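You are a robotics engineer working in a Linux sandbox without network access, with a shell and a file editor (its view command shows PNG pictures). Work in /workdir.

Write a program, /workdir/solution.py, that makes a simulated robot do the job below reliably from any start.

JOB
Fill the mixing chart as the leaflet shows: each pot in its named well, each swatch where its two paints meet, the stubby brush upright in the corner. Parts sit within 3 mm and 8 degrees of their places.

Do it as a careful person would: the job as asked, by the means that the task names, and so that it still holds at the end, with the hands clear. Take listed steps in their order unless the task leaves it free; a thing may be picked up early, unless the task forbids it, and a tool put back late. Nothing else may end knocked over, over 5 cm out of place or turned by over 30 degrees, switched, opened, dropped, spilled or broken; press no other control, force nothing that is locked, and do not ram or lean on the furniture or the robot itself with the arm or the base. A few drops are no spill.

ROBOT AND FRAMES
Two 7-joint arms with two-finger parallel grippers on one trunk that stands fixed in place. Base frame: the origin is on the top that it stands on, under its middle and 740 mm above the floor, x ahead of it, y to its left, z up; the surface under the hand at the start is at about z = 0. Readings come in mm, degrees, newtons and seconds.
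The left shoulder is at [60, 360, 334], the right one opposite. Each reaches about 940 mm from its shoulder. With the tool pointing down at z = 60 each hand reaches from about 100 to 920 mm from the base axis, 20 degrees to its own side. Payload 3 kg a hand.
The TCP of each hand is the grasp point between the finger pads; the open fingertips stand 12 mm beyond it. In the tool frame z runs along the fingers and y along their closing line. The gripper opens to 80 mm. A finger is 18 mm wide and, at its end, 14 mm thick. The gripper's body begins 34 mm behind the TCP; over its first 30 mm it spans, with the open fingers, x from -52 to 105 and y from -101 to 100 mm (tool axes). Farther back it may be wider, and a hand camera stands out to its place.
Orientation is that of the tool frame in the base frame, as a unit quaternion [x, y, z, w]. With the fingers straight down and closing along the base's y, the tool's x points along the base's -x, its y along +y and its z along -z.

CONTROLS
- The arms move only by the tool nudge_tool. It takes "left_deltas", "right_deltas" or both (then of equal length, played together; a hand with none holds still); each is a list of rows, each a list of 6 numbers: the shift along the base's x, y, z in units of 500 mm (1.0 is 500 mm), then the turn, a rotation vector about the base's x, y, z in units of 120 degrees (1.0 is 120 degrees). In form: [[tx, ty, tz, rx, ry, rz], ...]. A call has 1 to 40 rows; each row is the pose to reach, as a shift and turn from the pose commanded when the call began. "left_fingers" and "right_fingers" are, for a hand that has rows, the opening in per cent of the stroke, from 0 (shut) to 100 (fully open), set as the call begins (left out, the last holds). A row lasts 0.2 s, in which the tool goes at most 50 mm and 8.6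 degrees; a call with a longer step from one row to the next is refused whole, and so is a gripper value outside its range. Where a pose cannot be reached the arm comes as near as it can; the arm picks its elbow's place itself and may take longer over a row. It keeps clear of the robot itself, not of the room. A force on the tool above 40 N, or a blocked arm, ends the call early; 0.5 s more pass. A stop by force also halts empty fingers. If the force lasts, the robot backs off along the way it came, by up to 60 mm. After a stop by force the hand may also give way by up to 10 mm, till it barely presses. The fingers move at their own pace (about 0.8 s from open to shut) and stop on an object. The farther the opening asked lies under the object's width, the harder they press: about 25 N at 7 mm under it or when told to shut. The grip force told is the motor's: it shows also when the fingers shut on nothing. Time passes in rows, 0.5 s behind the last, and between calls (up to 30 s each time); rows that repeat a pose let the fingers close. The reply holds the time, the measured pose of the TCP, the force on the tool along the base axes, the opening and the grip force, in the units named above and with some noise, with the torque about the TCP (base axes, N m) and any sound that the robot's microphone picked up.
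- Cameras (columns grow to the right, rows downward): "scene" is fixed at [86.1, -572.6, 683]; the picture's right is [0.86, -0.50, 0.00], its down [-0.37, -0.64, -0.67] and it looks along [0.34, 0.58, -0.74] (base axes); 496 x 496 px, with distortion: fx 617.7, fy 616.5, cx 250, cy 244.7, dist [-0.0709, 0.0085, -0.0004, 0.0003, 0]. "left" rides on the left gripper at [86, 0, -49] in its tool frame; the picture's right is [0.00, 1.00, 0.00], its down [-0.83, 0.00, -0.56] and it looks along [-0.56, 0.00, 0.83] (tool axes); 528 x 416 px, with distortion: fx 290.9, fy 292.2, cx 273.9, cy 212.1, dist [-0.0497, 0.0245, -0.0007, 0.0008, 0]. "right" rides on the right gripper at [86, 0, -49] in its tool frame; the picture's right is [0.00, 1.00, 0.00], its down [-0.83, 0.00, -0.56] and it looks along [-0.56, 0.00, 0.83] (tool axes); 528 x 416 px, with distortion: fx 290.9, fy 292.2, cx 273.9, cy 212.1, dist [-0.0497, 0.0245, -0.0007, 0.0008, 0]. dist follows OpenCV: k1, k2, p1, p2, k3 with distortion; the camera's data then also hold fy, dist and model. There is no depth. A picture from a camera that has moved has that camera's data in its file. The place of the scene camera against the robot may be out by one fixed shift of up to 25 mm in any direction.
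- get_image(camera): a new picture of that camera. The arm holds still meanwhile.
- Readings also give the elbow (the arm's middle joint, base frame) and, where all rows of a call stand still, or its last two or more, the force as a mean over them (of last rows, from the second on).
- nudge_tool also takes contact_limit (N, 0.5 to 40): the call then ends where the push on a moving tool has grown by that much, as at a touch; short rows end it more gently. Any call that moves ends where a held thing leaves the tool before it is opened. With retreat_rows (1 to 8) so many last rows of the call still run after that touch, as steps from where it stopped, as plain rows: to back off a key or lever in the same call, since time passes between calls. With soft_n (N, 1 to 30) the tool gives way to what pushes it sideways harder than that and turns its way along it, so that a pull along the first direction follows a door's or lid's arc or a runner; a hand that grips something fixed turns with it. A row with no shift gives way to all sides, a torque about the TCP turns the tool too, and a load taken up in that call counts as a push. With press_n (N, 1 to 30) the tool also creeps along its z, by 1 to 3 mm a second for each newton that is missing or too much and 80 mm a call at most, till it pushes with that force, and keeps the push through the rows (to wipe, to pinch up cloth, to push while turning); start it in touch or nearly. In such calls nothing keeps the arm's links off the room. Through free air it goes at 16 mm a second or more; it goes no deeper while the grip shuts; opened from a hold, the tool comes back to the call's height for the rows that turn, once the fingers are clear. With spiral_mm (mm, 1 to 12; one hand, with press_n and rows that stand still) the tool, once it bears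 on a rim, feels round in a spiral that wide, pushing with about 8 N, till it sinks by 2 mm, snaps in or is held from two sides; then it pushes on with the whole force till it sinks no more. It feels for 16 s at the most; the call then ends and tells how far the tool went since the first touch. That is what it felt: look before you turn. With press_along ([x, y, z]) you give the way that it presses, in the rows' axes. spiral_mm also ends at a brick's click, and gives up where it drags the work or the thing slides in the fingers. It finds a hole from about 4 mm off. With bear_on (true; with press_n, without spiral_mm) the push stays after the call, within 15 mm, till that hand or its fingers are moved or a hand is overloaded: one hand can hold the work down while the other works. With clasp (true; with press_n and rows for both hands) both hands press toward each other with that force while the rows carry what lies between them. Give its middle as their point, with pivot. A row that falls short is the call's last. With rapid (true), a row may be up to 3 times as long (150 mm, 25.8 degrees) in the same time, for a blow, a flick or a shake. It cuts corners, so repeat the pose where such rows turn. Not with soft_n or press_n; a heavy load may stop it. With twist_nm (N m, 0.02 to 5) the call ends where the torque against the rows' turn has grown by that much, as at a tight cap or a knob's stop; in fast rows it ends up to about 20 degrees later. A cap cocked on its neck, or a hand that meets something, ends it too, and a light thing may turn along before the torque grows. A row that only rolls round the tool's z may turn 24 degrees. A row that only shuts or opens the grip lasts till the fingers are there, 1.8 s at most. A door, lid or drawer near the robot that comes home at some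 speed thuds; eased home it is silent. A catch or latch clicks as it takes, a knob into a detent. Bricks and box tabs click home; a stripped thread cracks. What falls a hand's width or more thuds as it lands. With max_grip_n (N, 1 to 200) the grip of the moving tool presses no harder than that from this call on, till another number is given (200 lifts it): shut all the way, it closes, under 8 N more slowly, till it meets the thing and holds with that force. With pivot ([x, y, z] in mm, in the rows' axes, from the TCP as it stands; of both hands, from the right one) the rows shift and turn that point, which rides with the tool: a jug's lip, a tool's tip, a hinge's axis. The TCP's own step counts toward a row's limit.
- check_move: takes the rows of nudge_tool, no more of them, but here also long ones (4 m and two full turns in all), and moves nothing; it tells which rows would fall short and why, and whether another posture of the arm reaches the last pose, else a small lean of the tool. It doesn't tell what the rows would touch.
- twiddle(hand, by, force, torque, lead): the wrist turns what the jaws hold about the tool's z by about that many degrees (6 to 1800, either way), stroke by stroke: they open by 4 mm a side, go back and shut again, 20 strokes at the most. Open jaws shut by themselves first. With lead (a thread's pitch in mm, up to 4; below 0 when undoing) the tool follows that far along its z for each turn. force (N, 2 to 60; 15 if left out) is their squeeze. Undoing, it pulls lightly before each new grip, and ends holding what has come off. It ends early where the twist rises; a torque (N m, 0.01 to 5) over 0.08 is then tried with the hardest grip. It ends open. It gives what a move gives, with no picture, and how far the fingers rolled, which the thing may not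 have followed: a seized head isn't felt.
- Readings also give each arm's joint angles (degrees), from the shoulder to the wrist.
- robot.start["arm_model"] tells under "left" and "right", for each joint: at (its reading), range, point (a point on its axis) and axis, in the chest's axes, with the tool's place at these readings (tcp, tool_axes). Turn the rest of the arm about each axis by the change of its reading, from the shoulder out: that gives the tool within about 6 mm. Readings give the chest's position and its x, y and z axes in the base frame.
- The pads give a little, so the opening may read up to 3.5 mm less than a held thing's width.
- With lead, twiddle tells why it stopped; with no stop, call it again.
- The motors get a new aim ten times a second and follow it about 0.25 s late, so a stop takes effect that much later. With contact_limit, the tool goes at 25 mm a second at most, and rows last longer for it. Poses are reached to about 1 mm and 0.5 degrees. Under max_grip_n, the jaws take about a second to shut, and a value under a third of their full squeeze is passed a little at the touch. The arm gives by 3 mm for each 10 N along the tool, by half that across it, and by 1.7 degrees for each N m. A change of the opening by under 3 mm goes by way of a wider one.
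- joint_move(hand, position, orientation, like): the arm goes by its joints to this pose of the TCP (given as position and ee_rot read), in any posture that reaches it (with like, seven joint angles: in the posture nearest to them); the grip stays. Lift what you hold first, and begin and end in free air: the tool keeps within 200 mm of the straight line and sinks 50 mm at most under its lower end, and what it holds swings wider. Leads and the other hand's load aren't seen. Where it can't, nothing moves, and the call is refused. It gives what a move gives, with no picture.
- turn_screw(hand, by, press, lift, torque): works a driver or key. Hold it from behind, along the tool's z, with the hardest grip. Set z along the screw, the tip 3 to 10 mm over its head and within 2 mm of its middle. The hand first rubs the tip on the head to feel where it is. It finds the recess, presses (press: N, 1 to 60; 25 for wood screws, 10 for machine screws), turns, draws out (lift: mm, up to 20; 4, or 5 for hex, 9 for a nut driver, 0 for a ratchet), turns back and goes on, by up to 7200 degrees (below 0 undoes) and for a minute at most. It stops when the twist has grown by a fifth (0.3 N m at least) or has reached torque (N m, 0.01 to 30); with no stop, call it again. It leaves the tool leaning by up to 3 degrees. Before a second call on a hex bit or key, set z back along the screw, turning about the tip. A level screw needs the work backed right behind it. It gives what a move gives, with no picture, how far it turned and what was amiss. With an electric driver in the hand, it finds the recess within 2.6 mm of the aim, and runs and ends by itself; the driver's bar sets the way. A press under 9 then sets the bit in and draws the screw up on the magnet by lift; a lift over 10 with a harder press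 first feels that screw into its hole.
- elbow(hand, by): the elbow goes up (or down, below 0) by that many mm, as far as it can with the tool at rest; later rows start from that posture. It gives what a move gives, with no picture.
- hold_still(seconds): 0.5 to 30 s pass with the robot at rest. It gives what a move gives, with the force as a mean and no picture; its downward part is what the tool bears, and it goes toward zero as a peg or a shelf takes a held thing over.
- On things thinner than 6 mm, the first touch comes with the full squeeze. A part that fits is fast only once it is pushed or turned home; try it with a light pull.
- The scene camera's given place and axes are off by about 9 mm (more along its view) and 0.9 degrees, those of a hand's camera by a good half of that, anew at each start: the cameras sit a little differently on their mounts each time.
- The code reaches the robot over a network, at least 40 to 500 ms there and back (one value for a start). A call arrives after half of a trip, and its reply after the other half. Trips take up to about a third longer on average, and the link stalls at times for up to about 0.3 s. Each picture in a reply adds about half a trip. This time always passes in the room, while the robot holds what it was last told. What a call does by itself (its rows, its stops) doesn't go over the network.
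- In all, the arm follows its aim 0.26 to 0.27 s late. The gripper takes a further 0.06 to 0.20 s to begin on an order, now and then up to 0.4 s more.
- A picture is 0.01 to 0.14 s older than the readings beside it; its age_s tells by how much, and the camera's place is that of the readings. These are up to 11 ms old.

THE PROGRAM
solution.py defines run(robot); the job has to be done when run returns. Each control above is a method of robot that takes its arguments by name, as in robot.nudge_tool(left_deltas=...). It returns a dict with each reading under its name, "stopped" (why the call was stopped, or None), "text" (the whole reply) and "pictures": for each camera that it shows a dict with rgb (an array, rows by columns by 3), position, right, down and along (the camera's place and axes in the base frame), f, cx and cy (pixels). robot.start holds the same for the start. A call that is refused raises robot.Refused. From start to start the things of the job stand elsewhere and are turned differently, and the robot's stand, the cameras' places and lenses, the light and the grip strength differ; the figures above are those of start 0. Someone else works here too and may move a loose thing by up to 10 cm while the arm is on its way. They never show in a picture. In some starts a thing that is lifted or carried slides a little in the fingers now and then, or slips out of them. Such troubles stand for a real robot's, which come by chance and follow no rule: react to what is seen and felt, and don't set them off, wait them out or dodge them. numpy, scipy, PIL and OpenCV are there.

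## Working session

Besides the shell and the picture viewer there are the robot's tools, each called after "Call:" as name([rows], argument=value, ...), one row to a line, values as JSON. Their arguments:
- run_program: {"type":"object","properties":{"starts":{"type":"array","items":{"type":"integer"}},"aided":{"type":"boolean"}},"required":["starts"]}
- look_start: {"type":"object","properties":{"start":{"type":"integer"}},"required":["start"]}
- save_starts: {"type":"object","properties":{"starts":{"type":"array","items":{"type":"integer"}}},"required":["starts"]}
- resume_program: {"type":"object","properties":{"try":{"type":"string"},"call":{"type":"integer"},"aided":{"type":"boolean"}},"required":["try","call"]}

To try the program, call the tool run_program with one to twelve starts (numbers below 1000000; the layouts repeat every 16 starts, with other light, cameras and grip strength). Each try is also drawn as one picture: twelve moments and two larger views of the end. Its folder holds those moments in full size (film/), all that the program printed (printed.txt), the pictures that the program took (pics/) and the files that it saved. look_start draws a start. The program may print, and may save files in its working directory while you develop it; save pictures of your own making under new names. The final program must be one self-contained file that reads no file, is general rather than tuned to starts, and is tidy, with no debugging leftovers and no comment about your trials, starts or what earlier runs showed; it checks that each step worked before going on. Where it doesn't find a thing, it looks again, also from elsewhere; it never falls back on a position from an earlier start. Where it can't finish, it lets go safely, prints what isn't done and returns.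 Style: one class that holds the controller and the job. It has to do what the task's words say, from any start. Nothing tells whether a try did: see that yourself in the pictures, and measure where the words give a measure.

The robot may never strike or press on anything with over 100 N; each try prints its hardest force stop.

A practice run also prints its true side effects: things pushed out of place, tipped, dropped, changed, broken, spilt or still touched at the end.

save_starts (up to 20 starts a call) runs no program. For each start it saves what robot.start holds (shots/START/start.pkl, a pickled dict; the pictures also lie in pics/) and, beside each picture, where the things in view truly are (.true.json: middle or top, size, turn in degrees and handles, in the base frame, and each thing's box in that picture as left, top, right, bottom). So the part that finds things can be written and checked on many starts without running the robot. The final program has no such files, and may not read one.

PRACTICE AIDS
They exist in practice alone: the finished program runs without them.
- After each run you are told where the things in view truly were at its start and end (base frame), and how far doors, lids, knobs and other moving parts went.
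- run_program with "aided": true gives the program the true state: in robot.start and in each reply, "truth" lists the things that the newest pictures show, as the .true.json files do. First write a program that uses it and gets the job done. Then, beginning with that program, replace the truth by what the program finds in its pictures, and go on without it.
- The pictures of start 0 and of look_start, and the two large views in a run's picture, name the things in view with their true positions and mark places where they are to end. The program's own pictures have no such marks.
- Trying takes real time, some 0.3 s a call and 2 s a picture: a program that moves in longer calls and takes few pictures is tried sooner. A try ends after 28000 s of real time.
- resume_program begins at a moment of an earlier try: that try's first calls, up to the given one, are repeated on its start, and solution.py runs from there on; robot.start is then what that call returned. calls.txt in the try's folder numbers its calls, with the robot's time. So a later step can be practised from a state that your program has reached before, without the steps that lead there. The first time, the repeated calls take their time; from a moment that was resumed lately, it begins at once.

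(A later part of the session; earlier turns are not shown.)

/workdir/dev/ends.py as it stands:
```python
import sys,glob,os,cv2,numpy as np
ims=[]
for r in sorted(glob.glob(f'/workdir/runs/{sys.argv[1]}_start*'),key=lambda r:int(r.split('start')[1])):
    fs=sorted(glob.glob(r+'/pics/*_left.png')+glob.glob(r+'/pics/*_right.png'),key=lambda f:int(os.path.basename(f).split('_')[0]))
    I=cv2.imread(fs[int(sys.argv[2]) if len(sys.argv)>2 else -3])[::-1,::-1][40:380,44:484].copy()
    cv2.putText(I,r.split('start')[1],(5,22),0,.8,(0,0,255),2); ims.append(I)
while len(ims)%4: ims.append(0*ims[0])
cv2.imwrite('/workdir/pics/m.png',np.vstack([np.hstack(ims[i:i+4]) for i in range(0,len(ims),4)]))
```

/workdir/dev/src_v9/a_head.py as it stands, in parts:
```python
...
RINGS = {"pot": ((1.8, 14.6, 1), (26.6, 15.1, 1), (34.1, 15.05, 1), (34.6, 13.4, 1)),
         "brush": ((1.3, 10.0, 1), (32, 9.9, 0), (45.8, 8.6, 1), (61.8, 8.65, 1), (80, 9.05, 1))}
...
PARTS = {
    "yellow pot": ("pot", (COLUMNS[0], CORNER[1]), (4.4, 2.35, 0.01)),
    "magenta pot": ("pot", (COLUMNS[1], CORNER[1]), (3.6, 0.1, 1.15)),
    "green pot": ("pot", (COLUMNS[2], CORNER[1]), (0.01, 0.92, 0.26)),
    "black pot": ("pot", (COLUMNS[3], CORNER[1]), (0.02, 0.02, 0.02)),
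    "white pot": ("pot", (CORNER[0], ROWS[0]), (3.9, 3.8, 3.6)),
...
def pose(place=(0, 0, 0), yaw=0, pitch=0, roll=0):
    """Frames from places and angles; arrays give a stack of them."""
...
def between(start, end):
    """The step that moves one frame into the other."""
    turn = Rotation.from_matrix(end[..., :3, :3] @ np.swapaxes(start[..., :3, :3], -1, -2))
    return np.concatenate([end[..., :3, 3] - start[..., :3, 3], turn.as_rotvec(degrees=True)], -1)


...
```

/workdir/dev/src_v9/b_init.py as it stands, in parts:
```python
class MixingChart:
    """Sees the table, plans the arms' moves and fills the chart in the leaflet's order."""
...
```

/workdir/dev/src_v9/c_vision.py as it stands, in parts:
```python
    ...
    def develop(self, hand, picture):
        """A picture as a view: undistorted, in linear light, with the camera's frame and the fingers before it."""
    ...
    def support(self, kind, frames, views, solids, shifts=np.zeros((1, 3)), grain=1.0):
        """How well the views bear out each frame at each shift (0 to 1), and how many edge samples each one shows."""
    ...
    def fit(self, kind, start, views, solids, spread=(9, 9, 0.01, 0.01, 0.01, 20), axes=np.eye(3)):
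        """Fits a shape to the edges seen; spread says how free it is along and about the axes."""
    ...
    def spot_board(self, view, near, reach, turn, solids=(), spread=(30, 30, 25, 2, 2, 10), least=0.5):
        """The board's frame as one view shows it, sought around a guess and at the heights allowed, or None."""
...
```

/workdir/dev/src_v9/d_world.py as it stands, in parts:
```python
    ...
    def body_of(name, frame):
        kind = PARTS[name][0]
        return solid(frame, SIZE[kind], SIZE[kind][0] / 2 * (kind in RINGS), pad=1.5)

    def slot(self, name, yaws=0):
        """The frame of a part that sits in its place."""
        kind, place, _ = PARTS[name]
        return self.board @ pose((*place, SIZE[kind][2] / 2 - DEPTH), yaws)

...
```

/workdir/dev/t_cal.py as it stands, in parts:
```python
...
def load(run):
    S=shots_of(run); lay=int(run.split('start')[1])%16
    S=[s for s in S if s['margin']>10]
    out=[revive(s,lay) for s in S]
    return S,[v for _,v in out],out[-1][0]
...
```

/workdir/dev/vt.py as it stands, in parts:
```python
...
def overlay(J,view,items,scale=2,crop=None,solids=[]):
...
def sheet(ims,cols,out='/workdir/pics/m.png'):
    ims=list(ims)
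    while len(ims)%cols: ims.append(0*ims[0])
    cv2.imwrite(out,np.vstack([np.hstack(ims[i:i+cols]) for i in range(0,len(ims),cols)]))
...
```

Call:
run_program(starts=[183,184,185,186,187,188,189,190,191,192,193,194])

```text
start 183: the program ran to its end; ended at 915 s after 531 calls; force stops 0; side effects: none; picture: runs/027_start183/film.png
truly, at the start (base frame, mm): yellow sample pot middle [502.0, 225.0, 17.0], turned 48.0 degrees; magenta sample pot middle [393.0, 384.0, 17.0], turned -68.0 degrees; green sample pot middle [377.0, 475.0, 17.0], turned 4.0 degrees; black sample pot middle [286.0, 434.0, 17.0], turned 96.0 degrees; white sample pot middle [483.0, 541.0, 17.0], turned 3.0 degrees; blue sample pot middle [282.0, 545.0, 17.0], turned -67.0 degrees; red sample pot middle [425.0, 554.0, 17.0], turned 156.0 degrees; cream swatch middle [431.0, -194.0, 10.0], turned -52.0 degrees; pale pink swatch middle [159.0, 238.0, 10.0], turned 131.0 degrees; mint swatch middle [223.0, -43.0, 10.0], turned -103.0 degrees; grey swatch middle [308.0, -105.0, 10.0], turned -112.0 degrees; leaf green swatch middle [617.0, -167.0, 10.0], turned 72.0 degrees; violet swatch middle [150.0, 67.0, 10.0], turned -106.0 degrees; teal swatch middle [504.0, -92.0, 10.0], turned -177.0 degrees; navy swatch middle [105.0, -144.0, 10.0], turned -179.0 degrees; orange swatch middle [311.0, -275.0, 10.0], turned -7.0 degrees
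truly, at the end (base frame, mm): yellow sample pot middle [422.0, 232.0, 31.0], turned 48.0 degrees; magenta sample pot middle [421.0, 170.0, 31.0], turned -98.0 degrees; green sample pot middle [420.0, 109.0, 31.0], turned -56.0 degrees; black sample pot middle [422.0, 46.0, 31.0], turned 35.0 degrees; white sample pot middle [369.0, 295.0, 31.0], turned -27.0 degrees; blue sample pot middle [318.0, 295.0, 31.0], turned -126.0 degrees; red sample pot middle [268.0, 295.0, 31.0], turned 96.0 degrees; cream swatch middle [369.0, 231.0, 24.0], turned -90.0 degrees; pale pink swatch middle [369.0, 170.0, 24.0], turned 90.0 degrees; mint swatch middle [369.0, 108.0, 24.0], turned -90.0 degrees; grey swatch middle [370.0, 45.0, 24.0], turned -90.0 degrees; leaf green swatch middle [319.0, 232.0, 24.0], turned 90.0 degrees; violet swatch middle [320.0, 169.0, 24.0], turned -90.0 degrees; teal swatch middle [319.0, 108.0, 24.0], turned -90.0 degrees; navy swatch middle [319.0, 46.0, 24.0], turned 90.0 degrees; orange swatch middle [269.0, 232.0, 24.0], turned -90.0 degrees
The chart is complete.

start 184: the program ran to its end; ended at 993 s after 604 calls; force stops 0; side effects: none; picture: runs/027_start184/film.png
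truly, at the start (base frame, mm): yellow sample pot middle [178.0, 182.0, 17.0], turned -34.0 degrees; magenta sample pot middle [453.0, 267.0, 17.0], turned 77.0 degrees; green sample pot middle [428.0, 437.0, 17.0], turned 35.0 degrees; black sample pot middle [273.0, 351.0, 17.0], turned 110.0 degrees; white sample pot middle [549.0, 271.0, 17.0], turned -107.0 degrees; blue sample pot middle [263.0, 416.0, 17.0], turned 3.0 degrees; red sample pot middle [340.0, 283.0, 17.0], turned 101.0 degrees; cream swatch middle [125.0, -239.0, 10.0], turned 88.0 degrees; pale pink swatch middle [171.0, 4.0, 10.0], turned 44.0 degrees; mint swatch middle [470.0, -430.0, 10.0], turned 76.0 degrees; grey swatch middle [586.0, -261.0, 10.0], turned -39.0 degrees; leaf green swatch middle [401.0, -370.0, 10.0], turned -83.0 degrees; violet swatch middle [264.0, -185.0, 10.0], turned 8.0 degrees; teal swatch middle [516.0, -222.0, 10.0], turned 9.0 degrees; navy swatch middle [259.0, -508.0, 10.0], turned -76.0 degrees; orange swatch middle [160.0, -163.0, 10.0], turned -92.0 degrees
truly, at the end (base frame, mm): yellow sample pot middle [421.0, 82.0, 31.0], turned -64.0 degrees; magenta sample pot middle [422.0, 19.0, 31.0], turned 47.0 degrees; green sample pot middle [422.0, -42.0, 31.0], turned -25.0 degrees; black sample pot middle [421.0, -104.0, 31.0], turned 65.0 degrees; white sample pot middle [369.0, 145.0, 31.0], turned -136.0 degrees; blue sample pot middle [319.0, 145.0, 31.0], turned -87.0 degrees; red sample pot middle [269.0, 146.0, 31.0], turned 101.0 degrees; cream swatch middle [369.0, 82.0, 24.0], turned 90.0 degrees; pale pink swatch middle [369.0, 19.0, 24.0], turned 90.0 degrees; mint swatch middle [369.0, -42.0, 24.0], turned 90.0 degrees; grey swatch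 middle [369.0, -104.0, 24.0], turned 90.0 degrees; leaf green swatch middle [319.0, 82.0, 24.0], turned -90.0 degrees; violet swatch middle [319.0, 20.0, 24.0], turned 90.0 degrees; teal swatch middle [319.0, -42.0, 24.0], turned 90.0 degrees; navy swatch middle [319.0, -104.0, 24.0], turned 90.0 degrees; orange swatch middle [269.0, 82.0, 24.0], turned -90.0 degrees
Trouble: the mint swatch slipped out of the fingers.
The chart is complete.

start 185: the program ran to its end; ended at 942 s after 513 calls; force stops 0; side effects: none; picture: runs/027_start185/film.png
truly, at the start (base frame, mm): yellow sample pot middle [111.0, 239.0, 17.0], turned 110.0 degrees; magenta sample pot middle [184.0, 324.0, 17.0], turned -120.0 degrees; green sample pot middle [516.0, 225.0, 17.0], turned -17.0 degrees; black sample pot middle [317.0, 561.0, 17.0], turned -66.0 degrees; white sample pot middle [439.0, 414.0, 17.0], turned -174.0 degrees; blue sample pot middle [289.0, 425.0, 17.0], turned 116.0 degrees; cream swatch middle [204.0, -196.0, 10.0], turned 123.0 degrees; pale pink swatch middle [363.0, -48.0, 10.0], turned -132.0 degrees; mint swatch middle [503.0, -76.0, 10.0], turned -63.0 degrees; grey swatch middle [235.0, -301.0, 10.0], turned 78.0 degrees; leaf green swatch middle [300.0, -241.0, 10.0], turned -29.0 degrees; violet swatch middle [448.0, -331.0, 10.0], turned -176.0 degrees; teal swatch middle [393.0, -233.0, 10.0], turned -81.0 degrees; navy swatch middle [527.0, -186.0, 10.0], turned -109.0 degrees; orange swatch middle [462.0, -216.0, 10.0], turned -160.0 degrees; crimson swatch middle [310.0, -114.0, 10.0], turned 105.0 degrees
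truly, at the end (base frame, mm): yellow sample pot middle [421.0, 232.0, 31.0], turned 140.0 degrees; magenta sample pot middle [421.0, 170.0, 31.0], turned -135.0 degrees; green sample pot middle [421.0, 109.0, 31.0], turned -33.0 degrees; black sample pot middle [422.0, 46.0, 31.0], turned -141.0 degrees; white sample pot middle [369.0, 295.0, 31.0], turned -144.0 degrees; blue sample pot middle [319.0, 295.0, 31.0], turned 87.0 degrees; red sample pot middle [269.0, 295.0, 31.0], turned -31.0 degrees; cream swatch middle [369.0, 232.0, 24.0], turned 90.0 degrees; pale pink swatch middle [369.0, 170.0, 24.0], turned -90.0 degrees; mint swatch middle [369.0, 108.0, 24.0], turned -90.0 degrees; grey swatch middle [369.0, 46.0, 24.0], turned -90.0 degrees; leaf green swatch middle [319.0, 232.0, 24.0], turned -90.0 degrees; violet swatch middle [320.0, 170.0, 24.0], turned -90.0 degrees; teal swatch middle [319.0, 108.0, 24.0], turned -90.0 degrees; navy swatch middle [319.0, 46.0, 24.0], turned -90.0 degrees; orange swatch middle [269.0, 231.0, 24.0], turned -90.0 degrees
The chart is complete.

start 186: the program ran to its end; ended at 963 s after 526 calls; force stops 0; side effects: none; picture: runs/027_start186/film.png
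truly, at the start (base frame, mm): yellow sample pot middle [275.0, 535.0, 17.0], turned 74.0 degrees; magenta sample pot middle [488.0, 647.0, 17.0], turned -65.0 degrees; green sample pot middle [466.0, 499.0, 17.0], turned -92.0 degrees; blue sample pot middle [403.0, 442.0, 17.0], turned 166.0 degrees; red sample pot middle [363.0, 387.0, 17.0], turned 40.0 degrees; cream swatch middle [182.0, 3.0, 10.0], turned -165.0 degrees; pale pink swatch middle [102.0, -54.0, 10.0], turned -14.0 degrees; mint swatch middle [369.0, -206.0, 10.0], turned -153.0 degrees; grey swatch middle [512.0, -191.0, 10.0], turned -106.0 degrees; leaf green swatch middle [498.0, -93.0, 10.0], turned 117.0 degrees; violet swatch middle [265.0, -70.0, 10.0], turned 121.0 degrees; teal swatch middle [352.0, -52.0, 10.0], turned 177.0 degrees; navy swatch middle [41.0, -149.0, 10.0], turned -49.0 degrees; orange swatch middle [361.0, -289.0, 10.0], turned 171.0 degrees; crimson swatch middle [328.0, -343.0, 10.0], turned 99.0 degrees; brown swatch middle [437.0, -45.0, 10.0], turned -48.0 degrees
truly, at the end (base frame, mm): yellow sample pot middle [421.0, 232.0, 31.0], turned 14.0 degrees; magenta sample pot middle [421.0, 171.0, 31.0], turned -125.0 degrees; green sample pot middle [420.0, 109.0, 31.0], turned -152.0 degrees; black sample pot middle [421.0, 47.0, 31.0], turned -146.0 degrees; white sample pot middle [370.0, 295.0, 31.0], turned -78.0 degrees; blue sample pot middle [319.0, 295.0, 31.0], turned 136.0 degrees; red sample pot middle [268.0, 294.0, 31.0], turned 11.0 degrees; cream swatch middle [369.0, 232.0, 24.0], turned 90.0 degrees; pale pink swatch middle [369.0, 170.0, 24.0], turned -90.0 degrees; mint swatch middle [369.0, 108.0, 24.0], turned -90.0 degrees; grey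 swatch middle [369.0, 46.0, 24.0], turned -90.0 degrees; leaf green swatch middle [319.0, 232.0, 24.0], turned 90.0 degrees; violet swatch middle [319.0, 169.0, 24.0], turned 90.0 degrees; teal swatch middle [319.0, 108.0, 24.0], turned -90.0 degrees; navy swatch middle [319.0, 46.0, 24.0], turned 90.0 degrees; orange swatch middle [269.0, 231.0, 24.0], turned -90.0 degrees
Trouble: no clear way for the arm.
Trouble: no clear way for the arm.
Trouble: the left arm refuses the way.
Trouble: no clear way for the arm.
The chart is complete.

start 187: the program ran to its end; ended at 1062 s after 589 calls; force stops 0; side effects: none; picture: runs/027_start187/film.png
truly, at the start (base frame, mm): yellow sample pot middle [395.0, 444.0, 17.0], turned 179.0 degrees; magenta sample pot middle [259.0, 486.0, 17.0], turned -126.0 degrees; green sample pot middle [503.0, 115.0, 17.0], turned -18.0 degrees; white sample pot middle [432.0, 517.0, 17.0], turned -104.0 degrees; blue sample pot middle [423.0, 659.0, 17.0], turned -139.0 degrees; red sample pot middle [553.0, 446.0, 17.0], turned 21.0 degrees; cream swatch middle [379.0, -25.0, 10.0], turned 172.0 degrees; pale pink swatch middle [287.0, -67.0, 10.0], turned 165.0 degrees; mint swatch middle [471.0, -92.0, 10.0], turned -7.0 degrees; grey swatch middle [169.0, 172.0, 10.0], turned -59.0 degrees; leaf green swatch middle [505.0, -304.0, 10.0], turned 114.0 degrees; violet swatch middle [404.0, -111.0, 10.0], turned 68.0 degrees; teal swatch middle [192.0, -146.0, 10.0], turned -100.0 degrees; navy swatch middle [288.0, -153.0, 10.0], turned 17.0 degrees; orange swatch middle [325.0, -265.0, 10.0], turned -166.0 degrees; crimson swatch middle [141.0, -140.0, 10.0], turned -78.0 degrees
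truly, at the end (base frame, mm): yellow sample pot middle [421.0, 233.0, 31.0], turned 149.0 degrees; magenta sample pot middle [422.0, 169.0, 31.0], turned 174.0 degrees; green sample pot middle [421.0, 109.0, 31.0], turned -163.0 degrees; black sample pot middle [421.0, 46.0, 31.0], turned -104.0 degrees; white sample pot middle [369.0, 295.0, 31.0], turned -134.0 degrees; blue sample pot middle [319.0, 295.0, 31.0], turned -139.0 degrees; red sample pot middle [269.0, 295.0, 31.0], turned -69.0 degrees; cream swatch middle [369.0, 232.0, 24.0], turned -90.0 degrees; pale pink swatch middle [369.0, 170.0, 24.0], turned 90.0 degrees; mint swatch middle [369.0, 108.0, 24.0], turned 90.0 degrees; grey swatch middle [369.0, 46.0, 24.0], turned -90.0 degrees; leaf green swatch middle [319.0, 232.0, 24.0], turned 90.0 degrees; violet swatch middle [319.0, 170.0, 24.0], turned 90.0 degrees; teal swatch middle [319.0, 108.0, 24.0], turned -90.0 degrees; navy swatch middle [319.0, 46.0, 24.0], turned 90.0 degrees; orange swatch middle [269.0, 232.0, 24.0], turned 90.0 degrees
Trouble: the green pot slipped out of the fingers.
Trouble: the fingers got no hold of the grey swatch.
The chart is complete.

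start 188: the program ran to its end; ended at 1013 s after 643 calls; force stops 0; side effects: none; picture: runs/027_start188/film.png
truly, at the start (base frame, mm): yellow sample pot middle [93.0, 185.0, 17.0], turned 49.0 degrees; magenta sample pot middle [658.0, 288.0, 17.0], turned 54.0 degrees; green sample pot middle [504.0, 419.0, 17.0], turned -124.0 degrees; black sample pot middle [463.0, 310.0, 17.0], turned 159.0 degrees; white sample pot middle [389.0, 278.0, 17.0], turned 68.0 degrees; blue sample pot middle [308.0, 270.0, 17.0], turned -29.0 degrees; red sample pot middle [175.0, 149.0, 17.0], turned -64.0 degrees; cream swatch middle [103.0, -16.0, 10.0], turned 50.0 degrees; pale pink swatch middle [267.0, -176.0, 10.0], turned -164.0 degrees; mint swatch middle [141.0, -73.0, 10.0], turned -176.0 degrees; grey swatch middle [348.0, -238.0, 10.0], turned 155.0 degrees; leaf green swatch middle [338.0, -171.0, 10.0], turned 16.0 degrees; violet swatch middle [189.0, 37.0, 10.0], turned 144.0 degrees; teal swatch middle [432.0, -138.0, 10.0], turned -139.0 degrees; navy swatch middle [405.0, -337.0, 10.0], turned 82.0 degrees; orange swatch middle [220.0, -258.0, 10.0], turned -23.0 degrees
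truly, at the end (base frame, mm): yellow sample pot middle [420.0, 133.0, 31.0], turned 79.0 degrees; magenta sample pot middle [420.0, 70.0, 31.0], turned 24.0 degrees; green sample pot middle [420.0, 8.0, 31.0], turned -169.0 degrees; black sample pot middle [421.0, -54.0, 31.0], turned 115.0 degrees; white sample pot middle [369.0, 196.0, 31.0], turned 57.0 degrees; blue sample pot middle [319.0, 195.0, 31.0], turned -31.0 degrees; red sample pot middle [268.0, 195.0, 31.0], turned -79.0 degrees; cream swatch middle [368.0, 132.0, 24.0], turned 90.0 degrees; pale pink swatch middle [368.0, 70.0, 24.0], turned -90.0 degrees; mint swatch middle [368.0, 8.0, 24.0], turned -90.0 degrees; grey swatch middle [369.0, -54.0, 24.0], turned 91.0 degrees; leaf green swatch middle [319.0, 131.0, 24.0], turned 90.0 degrees; violet swatch middle [318.0, 70.0, 24.0], turned 90.0 degrees; teal swatch middle [319.0, 8.0, 24.0], turned -90.0 degrees; navy swatch middle [319.0, -54.0, 24.0], turned 90.0 degrees; orange swatch middle [268.0, 132.0, 24.0], turned 90.0 degrees
Trouble: the right arm refuses the way.
Trouble: the right arm refuses the way.
Trouble: no clear way for the arm.
Trouble: not where it was: white pot.
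Trouble: the white pot slipped out of the fingers.
Trouble: the crimson swatch slipped out of the fingers.
Trouble: no clear way for the arm.
The chart is complete.

start 189: the program ran to its end; ended at 967 s after 553 calls; force stops 0; side effects: none; picture: runs/027_start189/film.png
truly, at the start (base frame, mm): yellow sample pot middle [256.0, 349.0, 17.0], turned -169.0 degrees; green sample pot middle [243.0, 193.0, 17.0], turned -175.0 degrees; black sample pot middle [159.0, 67.0, 17.0], turned -106.0 degrees; white sample pot middle [170.0, -16.0, 17.0], turned 7.0 degrees; blue sample pot middle [487.0, 200.0, 17.0], turned 75.0 degrees; red sample pot middle [329.0, 243.0, 17.0], turned -36.0 degrees; cream swatch middle [408.0, -309.0, 10.0], turned -49.0 degrees; pale pink swatch middle [396.0, -442.0, 10.0], turned 177.0 degrees; mint swatch middle [463.0, -312.0, 10.0], turned -78.0 degrees; grey swatch middle [225.0, -292.0, 10.0], turned -118.0 degrees; leaf green swatch middle [322.0, -260.0, 10.0], turned -29.0 degrees; violet swatch middle [370.0, -378.0, 10.0], turned 107.0 degrees; teal swatch middle [420.0, -237.0, 10.0], turned -130.0 degrees; navy swatch middle [512.0, -517.0, 10.0], turned 151.0 degrees; orange swatch middle [304.0, -433.0, 10.0], turned -166.0 degrees; crimson swatch middle [366.0, -533.0, 10.0], turned 116.0 degrees
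truly, at the end (base frame, mm): yellow sample pot middle [421.0, 32.0, 31.0], turned -124.0 degrees; magenta sample pot middle [419.0, -30.0, 31.0], turned 94.0 degrees; green sample pot middle [420.0, -92.0, 31.0], turned 155.0 degrees; black sample pot middle [419.0, -154.0, 31.0], turned -151.0 degrees; white sample pot middle [368.0, 95.0, 31.0], turned -8.0 degrees; blue sample pot middle [318.0, 95.0, 31.0], turned 75.0 degrees; red sample pot middle [269.0, 95.0, 31.0], turned -36.0 degrees; cream swatch middle [368.0, 32.0, 24.0], turned -90.0 degrees; pale pink swatch middle [368.0, -30.0, 24.0], turned -91.0 degrees; mint swatch middle [367.0, -92.0, 24.0], turned -90.0 degrees; grey swatch middle [367.0, -154.0, 24.0], turned 90.0 degrees; leaf green swatch middle [318.0, 32.0, 24.0], turned -90.0 degrees; violet swatch middle [318.0, -30.0, 24.0], turned -90.0 degrees; teal swatch middle [318.0, -92.0, 24.0], turned -90.0 degrees; navy swatch middle [318.0, -154.0, 24.0], turned -90.0 degrees; orange swatch middle [268.0, 33.0, 24.0], turned -91.0 degrees
Trouble: no clear way for the arm.
Trouble: the fingers got no hold of the violet swatch.
The chart is complete.

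start 190: the program ran to its end; ended at 1011 s after 515 calls; force stops 0; side effects: none; picture: runs/027_start190/film.png
truly, at the start (base frame, mm): yellow sample pot middle [274.0, 487.0, 17.0], turned -109.0 degrees; magenta sample pot middle [428.0, 400.0, 17.0], turned 47.0 degrees; black sample pot middle [388.0, 511.0, 17.0], turned 54.0 degrees; white sample pot middle [458.0, 508.0, 17.0], turned -62.0 degrees; blue sample pot middle [313.0, 433.0, 17.0], turned 3.0 degrees; cream swatch middle [257.0, -109.0, 10.0], turned 33.0 degrees; pale pink swatch middle [414.0, -110.0, 10.0], turned 159.0 degrees; mint swatch middle [323.0, -135.0, 10.0], turned -14.0 degrees; grey swatch middle [304.0, -57.0, 10.0], turned -6.0 degrees; leaf green swatch middle [428.0, -185.0, 10.0], turned 39.0 degrees; violet swatch middle [391.0, -260.0, 10.0], turned 137.0 degrees; teal swatch middle [482.0, -30.0, 10.0], turned 78.0 degrees; navy swatch middle [606.0, -130.0, 10.0], turned 95.0 degrees; orange swatch middle [159.0, -19.0, 10.0], turned 78.0 degrees; crimson swatch middle [354.0, -326.0, 10.0], turned 135.0 degrees; brown swatch middle [515.0, -116.0, 10.0], turned 56.0 degrees
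truly, at the end (base frame, mm): yellow sample pot middle [422.0, 232.0, 31.0], turned -169.0 degrees; magenta sample pot middle [422.0, 170.0, 31.0], turned 17.0 degrees; green sample pot middle [421.0, 108.0, 31.0], turned -60.0 degrees; black sample pot middle [420.0, 45.0, 31.0], turned -6.0 degrees; white sample pot middle [369.0, 294.0, 31.0], turned -92.0 degrees; blue sample pot middle [320.0, 294.0, 31.0], turned -27.0 degrees; red sample pot middle [270.0, 296.0, 31.0], turned 8.0 degrees; cream swatch middle [369.0, 232.0, 24.0], turned 90.0 degrees; pale pink swatch middle [369.0, 170.0, 24.0], turned -90.0 degrees; mint swatch middle [369.0, 108.0, 24.0], turned 90.0 degrees; grey swatch middle [369.0, 46.0, 24.0], turned -90.0 degrees; leaf green swatch middle [319.0, 232.0, 24.0], turned 90.0 degrees; violet swatch middle [319.0, 170.0, 24.0], turned -90.0 degrees; teal swatch middle [319.0, 108.0, 24.0], turned 90.0 degrees; navy swatch middle [319.0, 46.0, 24.0], turned 90.0 degrees; orange swatch middle [269.0, 232.0, 24.0], turned 90.0 degrees
Trouble: not where it was: white pot.
Trouble: the brown swatch slipped out of the fingers.
The chart is complete.

start 191: the program ran to its end; ended at 1135 s after 608 calls; force stops 0; side effects: none; picture: runs/027_start191/film.png
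truly, at the start (base frame, mm): yellow sample pot middle [115.0, 176.0, 17.0], turned -84.0 degrees; magenta sample pot middle [459.0, 504.0, 17.0], turned 77.0 degrees; green sample pot middle [283.0, 471.0, 17.0], turned -175.0 degrees; black sample pot middle [565.0, 411.0, 17.0], turned -98.0 degrees; white sample pot middle [478.0, 390.0, 17.0], turned -141.0 degrees; blue sample pot middle [348.0, 521.0, 17.0], turned 146.0 degrees; red sample pot middle [187.0, 194.0, 17.0], turned -119.0 degrees; cream swatch middle [190.0, -70.0, 10.0], turned -6.0 degrees; pale pink swatch middle [502.0, 111.0, 10.0], turned 96.0 degrees; mint swatch middle [441.0, -380.0, 10.0], turned -105.0 degrees; grey swatch middle [363.0, -116.0, 10.0], turned -141.0 degrees; leaf green swatch middle [334.0, -235.0, 10.0], turned -148.0 degrees; violet swatch middle [268.0, -97.0, 10.0], turned -3.0 degrees; teal swatch middle [512.0, -303.0, 10.0], turned -101.0 degrees; navy swatch middle [420.0, -314.0, 10.0], turned 65.0 degrees; orange swatch middle [579.0, -201.0, 10.0], turned 103.0 degrees
truly, at the end (base frame, mm): yellow sample pot middle [421.0, 182.0, 31.0], turned -106.0 degrees; magenta sample pot middle [421.0, 119.0, 31.0], turned 39.0 degrees; green sample pot middle [421.0, 57.0, 31.0], turned 125.0 degrees; black sample pot middle [421.0, -5.0, 31.0], turned -143.0 degrees; white sample pot middle [370.0, 244.0, 31.0], turned -171.0 degrees; blue sample pot middle [319.0, 245.0, 31.0], turned 86.0 degrees; red sample pot middle [269.0, 245.0, 31.0], turned 166.0 degrees; cream swatch middle [369.0, 182.0, 24.0], turned 90.0 degrees; pale pink swatch middle [369.0, 120.0, 24.0], turned 90.0 degrees; mint swatch middle [369.0, 58.0, 24.0], turned -90.0 degrees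; grey swatch middle [369.0, -4.0, 24.0], turned -90.0 degrees; leaf green swatch middle [319.0, 182.0, 24.0], turned -90.0 degrees; violet swatch middle [319.0, 120.0, 24.0], turned 90.0 degrees; teal swatch middle [320.0, 58.0, 24.0], turned -90.0 degrees; navy swatch middle [319.0, -4.0, 24.0], turned 90.0 degrees; orange swatch middle [269.0, 182.0, 24.0], turned 90.0 degrees
Trouble: not where it was: magenta pot.
Trouble: the red pot slipped out of the fingers.
Trouble: the cream swatch slipped out of the fingers.
The chart is complete.

start 192: the program ran to its end; ended at 867 s after 526 calls; force stops 0; side effects: none; picture: runs/027_start192/film.png
truly, at the start (base frame, mm): yellow sample pot middle [359.0, 428.0, 17.0], turned -100.0 degrees; magenta sample pot middle [131.0, 110.0, 17.0], turned -86.0 degrees; green sample pot middle [208.0, 467.0, 17.0], turned -47.0 degrees; black sample pot middle [428.0, 469.0, 17.0], turned -155.0 degrees; white sample pot middle [311.0, 374.0, 17.0], turned -149.0 degrees; blue sample pot middle [435.0, 374.0, 17.0], turned 80.0 degrees; red sample pot middle [368.0, 489.0, 17.0], turned -121.0 degrees; cream swatch middle [185.0, -203.0, 10.0], turned -21.0 degrees; pale pink swatch middle [380.0, -300.0, 10.0], turned 59.0 degrees; mint swatch middle [452.0, -195.0, 10.0], turned -137.0 degrees; grey swatch middle [386.0, -108.0, 10.0], turned -108.0 degrees; leaf green swatch middle [652.0, -74.0, 10.0], turned 120.0 degrees; violet swatch middle [273.0, -138.0, 10.0], turned 173.0 degrees; teal swatch middle [183.0, -58.0, 10.0], turned -142.0 degrees; navy swatch middle [485.0, -132.0, 10.0], turned 10.0 degrees; orange swatch middle [521.0, -224.0, 10.0], turned -164.0 degrees
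truly, at the end (base frame, mm): yellow sample pot middle [421.0, 232.0, 31.0], turned -115.0 degrees; magenta sample pot middle [421.0, 170.0, 31.0], turned -131.0 degrees; green sample pot middle [421.0, 108.0, 31.0], turned -108.0 degrees; black sample pot middle [422.0, 46.0, 31.0], turned 145.0 degrees; white sample pot middle [370.0, 296.0, 31.0], turned -148.0 degrees; blue sample pot middle [318.0, 295.0, 31.0], turned 95.0 degrees; red sample pot middle [268.0, 296.0, 31.0], turned -169.0 degrees; cream swatch middle [369.0, 232.0, 24.0], turned 90.0 degrees; pale pink swatch middle [369.0, 170.0, 24.0], turned 90.0 degrees; mint swatch middle [369.0, 109.0, 24.0], turned -90.0 degrees; grey swatch middle [369.0, 46.0, 24.0], turned -90.0 degrees; leaf green swatch middle [319.0, 232.0, 24.0], turned 90.0 degrees; violet swatch middle [319.0, 170.0, 24.0], turned -90.0 degrees; teal swatch middle [318.0, 108.0, 24.0], turned -90.0 degrees; navy swatch middle [319.0, 46.0, 24.0], turned 90.0 degrees; orange swatch middle [269.0, 232.0, 24.0], turned -90.0 degrees
Trouble: not where it was: red pot.
The chart is complete.

start 193: the program ran to its end; ended at 1006 s after 606 calls; force stops 0; side effects: none; picture: runs/027_start193/film.png
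truly, at the start (base frame, mm): yellow sample pot middle [356.0, 553.0, 17.0], turned -5.0 degrees; magenta sample pot middle [355.0, 632.0, 17.0], turned -5.0 degrees; black sample pot middle [393.0, 462.0, 17.0], turned 178.0 degrees; white sample pot middle [298.0, 473.0, 17.0], turned -131.0 degrees; blue sample pot middle [464.0, 467.0, 17.0], turned -79.0 degrees; cream swatch middle [134.0, -92.0, 10.0], turned -41.0 degrees; pale pink swatch middle [397.0, -307.0, 10.0], turned 25.0 degrees; mint swatch middle [172.0, 222.0, 10.0], turned 149.0 degrees; grey swatch middle [82.0, 78.0, 10.0], turned 160.0 degrees; leaf green swatch middle [528.0, -257.0, 10.0], turned 62.0 degrees; violet swatch middle [487.0, -346.0, 10.0], turned 71.0 degrees; teal swatch middle [303.0, -44.0, 10.0], turned -138.0 degrees; navy swatch middle [166.0, 23.0, 10.0], turned 41.0 degrees; orange swatch middle [275.0, -240.0, 10.0], turned -120.0 degrees; crimson swatch middle [478.0, -57.0, 10.0], turned 47.0 degrees; brown swatch middle [476.0, -153.0, 10.0], turned -179.0 degrees
truly, at the end (base frame, mm): yellow sample pot middle [422.0, 232.0, 31.0], turned -65.0 degrees; magenta sample pot middle [421.0, 170.0, 31.0], turned -80.0 degrees; green sample pot middle [421.0, 108.0, 31.0], turned 4.0 degrees; black sample pot middle [422.0, 45.0, 31.0], turned 117.0 degrees; white sample pot middle [369.0, 295.0, 31.0], turned -177.0 degrees; blue sample pot middle [320.0, 295.0, 31.0], turned -125.0 degrees; red sample pot middle [269.0, 295.0, 31.0], turned 41.0 degrees; cream swatch middle [369.0, 231.0, 24.0], turned 90.0 degrees; pale pink swatch middle [369.0, 170.0, 24.0], turned 90.0 degrees; mint swatch middle [370.0, 108.0, 24.0], turned 90.0 degrees; grey swatch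 middle [369.0, 46.0, 24.0], turned 90.0 degrees; leaf green swatch middle [319.0, 231.0, 24.0], turned 90.0 degrees; violet swatch middle [319.0, 170.0, 24.0], turned 90.0 degrees; teal swatch middle [319.0, 108.0, 24.0], turned -90.0 degrees; navy swatch middle [319.0, 46.0, 24.0], turned -90.0 degrees; orange swatch middle [269.0, 232.0, 24.0], turned -90.0 degrees
Trouble: not where it was: grey swatch.
The chart is complete.

start 194: the program ran to its end; ended at 979 s after 551 calls; force stops 0; side effects: none; picture: runs/027_start194/film.png
truly, at the start (base frame, mm): yellow sample pot middle [167.0, 170.0, 17.0], turned -55.0 degrees; magenta sample pot middle [402.0, 275.0, 17.0], turned -177.0 degrees; green sample pot middle [234.0, 402.0, 17.0], turned -90.0 degrees; black sample pot middle [301.0, 383.0, 17.0], turned -154.0 degrees; white sample pot middle [146.0, 68.0, 17.0], turned -118.0 degrees; blue sample pot middle [341.0, 275.0, 17.0], turned -106.0 degrees; red sample pot middle [394.0, 431.0, 17.0], turned -146.0 degrees; cream swatch middle [611.0, -152.0, 10.0], turned -104.0 degrees; pale pink swatch middle [144.0, -227.0, 10.0], turned 86.0 degrees; mint swatch middle [332.0, -170.0, 10.0], turned 70.0 degrees; grey swatch middle [147.0, -117.0, 10.0], turned 89.0 degrees; leaf green swatch middle [453.0, -355.0, 10.0], turned 23.0 degrees; violet swatch middle [268.0, -261.0, 10.0], turned 116.0 degrees; teal swatch middle [531.0, -243.0, 10.0], turned 74.0 degrees; navy swatch middle [253.0, -139.0, 10.0], turned 128.0 degrees; orange swatch middle [440.0, -180.0, 10.0], turned 88.0 degrees
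truly, at the end (base frame, mm): yellow sample pot middle [421.0, 132.0, 31.0], turned -82.0 degrees; magenta sample pot middle [421.0, 70.0, 31.0], turned 168.0 degrees; green sample pot middle [421.0, 8.0, 31.0], turned -60.0 degrees; black sample pot middle [420.0, -54.0, 31.0], turned 177.0 degrees; white sample pot middle [369.0, 195.0, 31.0], turned -148.0 degrees; blue sample pot middle [319.0, 195.0, 31.0], turned -106.0 degrees; red sample pot middle [269.0, 196.0, 31.0], turned -176.0 degrees; cream swatch middle [369.0, 132.0, 24.0], turned -90.0 degrees; pale pink swatch middle [369.0, 70.0, 24.0], turned -91.0 degrees; mint swatch middle [369.0, 8.0, 24.0], turned 90.0 degrees; grey swatch middle [369.0, -54.0, 24.0], turned 90.0 degrees; leaf green swatch middle [319.0, 132.0, 24.0], turned 90.0 degrees; violet swatch middle [319.0, 70.0, 24.0], turned 90.0 degrees; teal swatch middle [319.0, 8.0, 24.0], turned 90.0 degrees; navy swatch middle [319.0, -54.0, 24.0], turned 90.0 degrees; orange swatch middle [269.0, 132.0, 24.0], turned 90.0 degrees
Trouble: not where it was: yellow pot.
The chart is complete.
```

```bash
cd /workdir && python3 dev/ends.py 027 && cat > dev/measure.py <<'E'
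exec(open('/workdir/dev/vt.py').read())
import os,json
for r in sorted(glob.glob(f'/workdir/runs/{sys.argv[1]}_start*')):
    n=int(r.split('start')[1])
    J=MixingChart(Record(Refused=KeyError,start=pickle.load(open(f'/workdir/shots/{n%16}/start.pkl','rb'))))
    fs=sorted(glob.glob(r+'/pics/*_left.png')+glob.glob(r+'/pics/*_right.png'),key=lambda f:int(os.path.basename(f).split('_')[0]))[-3:]
    V=[]
    for f in fs:
        d=json.load(open(f[:-3]+'json')); d['rgb']=cv2.imread(f)[:,:,::-1].copy(); h='left' if 'left' in f else 'right'
        M=pose(d['position']); M[:3,:3]=np.c_[d['right'],d['down'],d['along']]; T=M@inv(J.camera)
        J.state.update({h+'_position':T[:3,3],h+'_ee_rot':Rotation.from_matrix(T[:3,:3]).as_quat(),h+'_width':80})
        V.append(J.develop(h,d))
    e,a=V[0].frame[:3,3],V[0].frame[:3,2]; J.board=pose(e+a*(22-e[2])/a[2],-90)
    J.frames={k:J.slot(k) for k in PARTS}; bodies={k:J.body_of(k,f) for k,f in J.frames.items()}
    for v in V:
        for reach in (32,8):
            s=J.spot_board(v,J.board,reach,2,list(bodies.values()),least=0.3); v.frame=J.board@inv(s)@v.frame
    out={}
    for k in PARTS:
        f,s=J.fit(PARTS[k][0],J.slot(k),V,[b for o,b in bodies.items() if o!=k],(9,9,9,15,15,20))
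        L=inv(J.slot(k))@f; ang=np.degrees(np.arccos(min(1,L[2,2]))) if PARTS[k][0] in RINGS else norm(between(pose(),L)[3:])
        out[k]=(norm(L[:3,3]),ang,s)
    A=np.array(list(out.values())); print(n,'all: max mm %.1f deg %.1f minsup %.2f'%(*A.max(0)[:2],A[:,2].min()),'| last four mm',A[-4:,0].round(1),'deg',A[-4:,1].round(1))
E
python3 dev/measure.py 027; grep -il "thud" runs/027_start*/calls.txt
```

```text
183 all: max mm 4.2 deg 5.0 minsup 0.55 | last four mm [1.3 1.  4.2 0.8] deg [3.6 5.  2.5 0.1]
184 all: max mm 2.2 deg 6.0 minsup 0.43 | last four mm [1.3 1.1 0.9 0.8] deg [1.2 1.1 5.8 0.4]
185 all: max mm 2.3 deg 6.8 minsup 0.37 | last four mm [1.2 1.5 2.3 0.6] deg [2.2 1.8 2.4 0.3]
186 all: max mm 1.4 deg 5.3 minsup 0.37 | last four mm [1.2 1.  1.3 0.6] deg [2.  3.9 4.5 0.3]
187 all: max mm 1.7 deg 3.6 minsup 0.42 | last four mm [1.5 1.6 0.7 0.8] deg [1.5 1.6 3.6 0.2]
188 all: max mm 1.9 deg 4.8 minsup 0.49 | last four mm [1.7 1.1 0.6 0.8] deg [2.3 0.4 1.7 0.2]
189 all: max mm 3.3 deg 5.8 minsup 0.50 | last four mm [1.2 1.2 3.3 0.8] deg [0.4 2.  1.1 0.4]
190 all: max mm 1.5 deg 5.6 minsup 0.50 | last four mm [1.3 1.  0.5 0.8] deg [1.6 4.2 1.7 0.2]
191 all: max mm 2.8 deg 5.9 minsup 0.42 | last four mm [1.4 1.4 2.8 1. ] deg [1.4 1.  5.9 0.6]
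192 all: max mm 1.5 deg 4.9 minsup 0.48 | last four mm [1.2 0.9 0.5 0.4] deg [1.7 2.1 1.  0.1]
193 all: max mm 3.3 deg 5.2 minsup 0.52 | last four mm [1.2 1.2 3.3 0.8] deg [2.4 5.  2.2 0.1]
194 all: max mm 1.7 deg 4.4 minsup 0.52 | last four mm [1.5 0.7 1.2 0.8] deg [4.4 0.9 2.1 0.2]
```

View /workdir/pics/m.png

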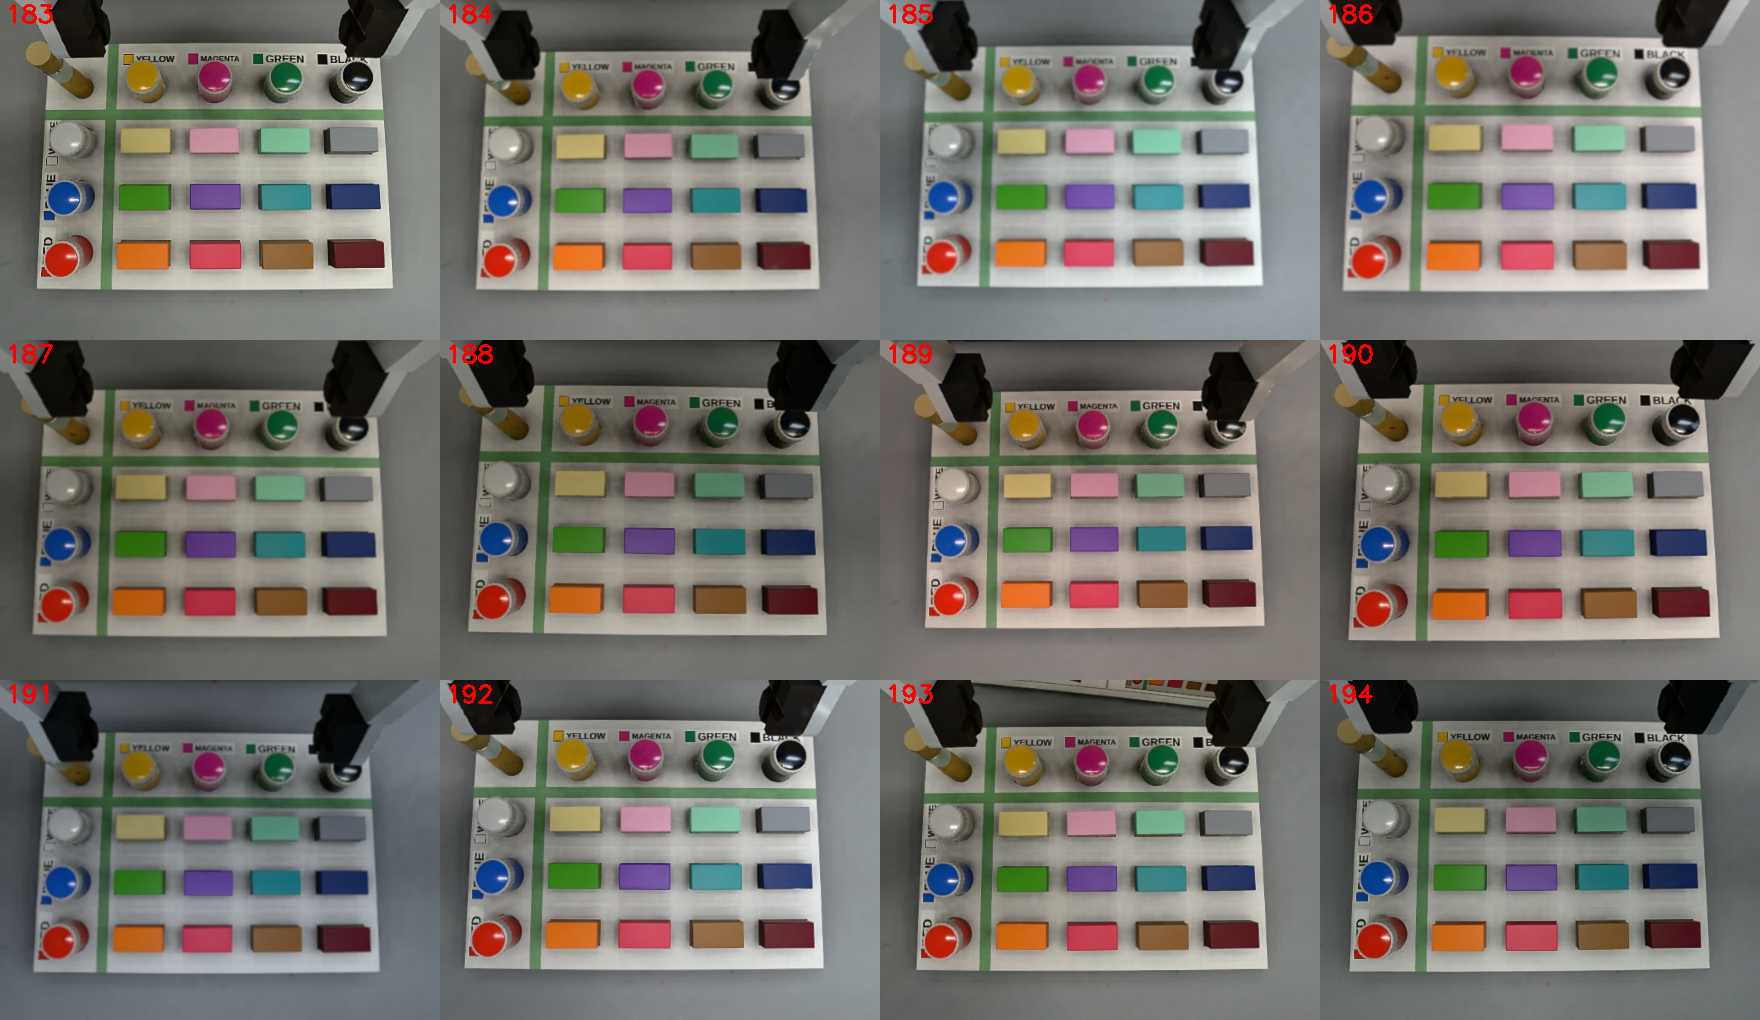

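```bash
cd /workdir && cat > /tmp/m2.py <<'E'
exec(open('/workdir/dev/vt.py').read())
import os,json
ims=[]; k='maroon swatch'
for n in (183,189,193):
    r=f'/workdir/runs/027_start{n}'
    J=MixingChart(Record(Refused=KeyError,start=pickle.load(open(f'/workdir/shots/{n%16}/start.pkl','rb'))))
    fs=sorted(glob.glob(r+'/pics/*_left.png')+glob.glob(r+'/pics/*_right.png'),key=lambda f:int(os.path.basename(f).split('_')[0]))
    V=[]
    for f in fs[-3:]+[fs[-7]]:
        d=json.load(open(f[:-3]+'json')); d['rgb']=cv2.imread(f)[:,:,::-1].copy(); h='left' if 'left' in f else 'right'
        M=pose(d['position']); M[:3,:3]=np.c_[d['right'],d['down'],d['along']]; T=M@inv(J.camera)
        J.state.update({h+'_position':T[:3,3],h+'_ee_rot':Rotation.from_matrix(T[:3,:3]).as_quat(),h+'_width':80 if len(V)<3 else 35})
        V.append(J.develop(h,d))
    e,a=V[0].frame[:3,3],V[0].frame[:3,2]; J.board=pose(e+a*(22-e[2])/a[2],-90)
    bodies={q:J.body_of(q,J.slot(q)) for q in PARTS}; others=[b for o,b in bodies.items() if o!=k]
    for v in V:
        for reach in (32,8):
            s=J.spot_board(v,J.board,reach,2,list(bodies.values()),least=0.2); v.frame=J.board@inv(s)@v.frame
        ims.append(overlay(J,v,[('swatch',J.slot(k))],scale=3 if len(ims)%4<3 else 1.6,crop=260,solids=others))
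    for name,W in (('end views',V[:3]),('close-up',V[3:]),('all',V)):
        f,s=J.fit('swatch',J.slot(k),W,others,(9,9,9,15,15,20))
        print(n,name,between(pose(),inv(J.slot(k))@f),'sup %.2f'%s,'at slot %.2f'%J.support('swatch',J.slot(k)[None],W,others)[0].item())
sheet(ims,4)
E
python3 /tmp/m2.py
```

```text
183 end views [-1.47  0.81  3.86 -1.06  2.26 -0.3 ] sup 0.67 at slot 0.69
183 close-up [0. 0. 0. 0. 0. 0.] sup 0.00 at slot 0.00
183 all [-1.47  0.81  3.86 -1.06  2.26 -0.3 ] sup 0.67 at slot 0.69
189 end views [-0.98  0.35  3.15  1.07 -0.33  0.03] sup 0.65 at slot 0.64
189 close-up [-1.44 -0.18  2.48  0.89  2.32 -0.23] sup 0.79 at slot 0.77
189 all [-0.02 -0.14  1.06  1.54  1.44 -0.29] sup 0.72 at slot 0.69
193 end views [-0.78  0.74  3.13 -1.93 -0.99  0.01] sup 0.63 at slot 0.60
193 close-up [-2.5   0.53  2.58  1.27 -1.26  0.04] sup 0.74 at slot 0.74
193 all [ 0.31  0.24  0.82 -0.57  1.46 -0.35] sup 0.71 at slot 0.66
```

View /workdir/pics/m.png

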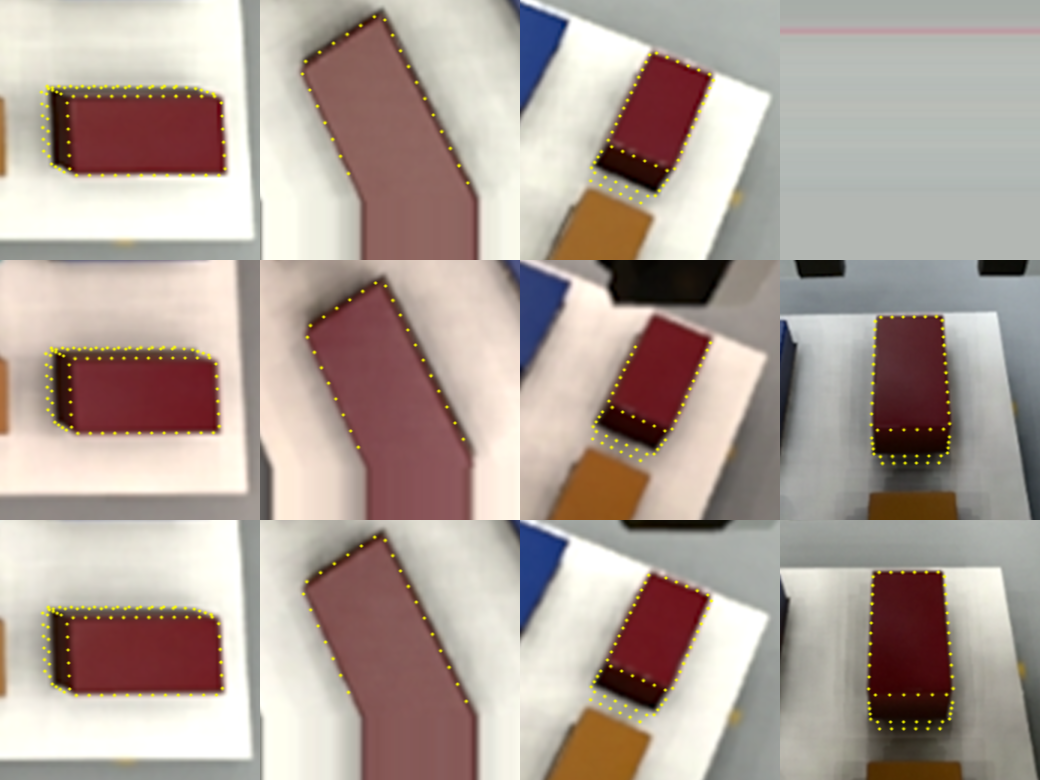

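```bash
cd /workdir && sed -i 's/V,\[b for o,b in bodies.items() if o!=k\],/V,[b for o,b in bodies.items() if o!=k]+[solid(raised(J.board,-11),BOARD)],/' dev/measure.py && python3 dev/measure.py 027; head -5 runs/027_start188/calls.txt | cut -c1-200; md5sum solution.py runs/027_start183/solution.py
```

```text
183 all: max mm 4.3 deg 4.5 minsup 0.57 | last four mm [1.  0.8 4.3 0.7] deg [4.5 2.  2.5 0.2]
184 all: max mm 2.1 deg 6.9 minsup 0.46 | last four mm [1.4 1.  1.1 0.7] deg [2.8 1.9 6.  0.4]
185 all: max mm 2.6 deg 7.6 minsup 0.39 | last four mm [1.3 1.7 2.6 0.6] deg [4.7 3.9 6.4 0.3]
186 all: max mm 2.0 deg 6.3 minsup 0.38 | last four mm [1.  0.7 2.  0.6] deg [4.3 3.  6.3 0.3]
187 all: max mm 1.8 deg 4.2 minsup 0.46 | last four mm [1.4 1.5 0.3 0.8] deg [2.8 1.4 3.3 0.3]
188 all: max mm 1.7 deg 5.2 minsup 0.51 | last four mm [1.4 1.1 0.6 0.7] deg [2.5 1.7 1.1 0.3]
189 all: max mm 3.3 deg 6.6 minsup 0.51 | last four mm [1.2 1.1 3.3 0.8] deg [3.3 1.5 2.6 0.4]
190 all: max mm 1.4 deg 6.3 minsup 0.52 | last four mm [1.2 0.6 0.6 0.8] deg [3.6 2.3 2.8 0.3]
191 all: max mm 2.1 deg 4.6 minsup 0.44 | last four mm [1.6 1.6 2.1 1. ] deg [4.1 3.4 4.  0.6]
192 all: max mm 1.4 deg 5.6 minsup 0.49 | last four mm [1.2 1.  0.8 0.4] deg [3.6 2.  1.4 0.1]
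193 all: max mm 3.3 deg 5.3 minsup 0.52 | last four mm [1.1 0.9 3.3 0.8] deg [4.9 3.1 1.7 0.1]
194 all: max mm 3.6 deg 3.8 minsup 0.53 | last four mm [1.1 1.2 3.6 0.7] deg [2.8 3.2 2.  0.3]
1 2.6 s nudge_tool
2 4.3 s joint_move
3 6.7 s joint_move
4 7.8 s hold_still
5 7.9 s get_image
cec52f9819bda571769a6b221ac7d100  solution.py
cec52f9819bda571769a6b221ac7d100  runs/027_start183/solution.py
```

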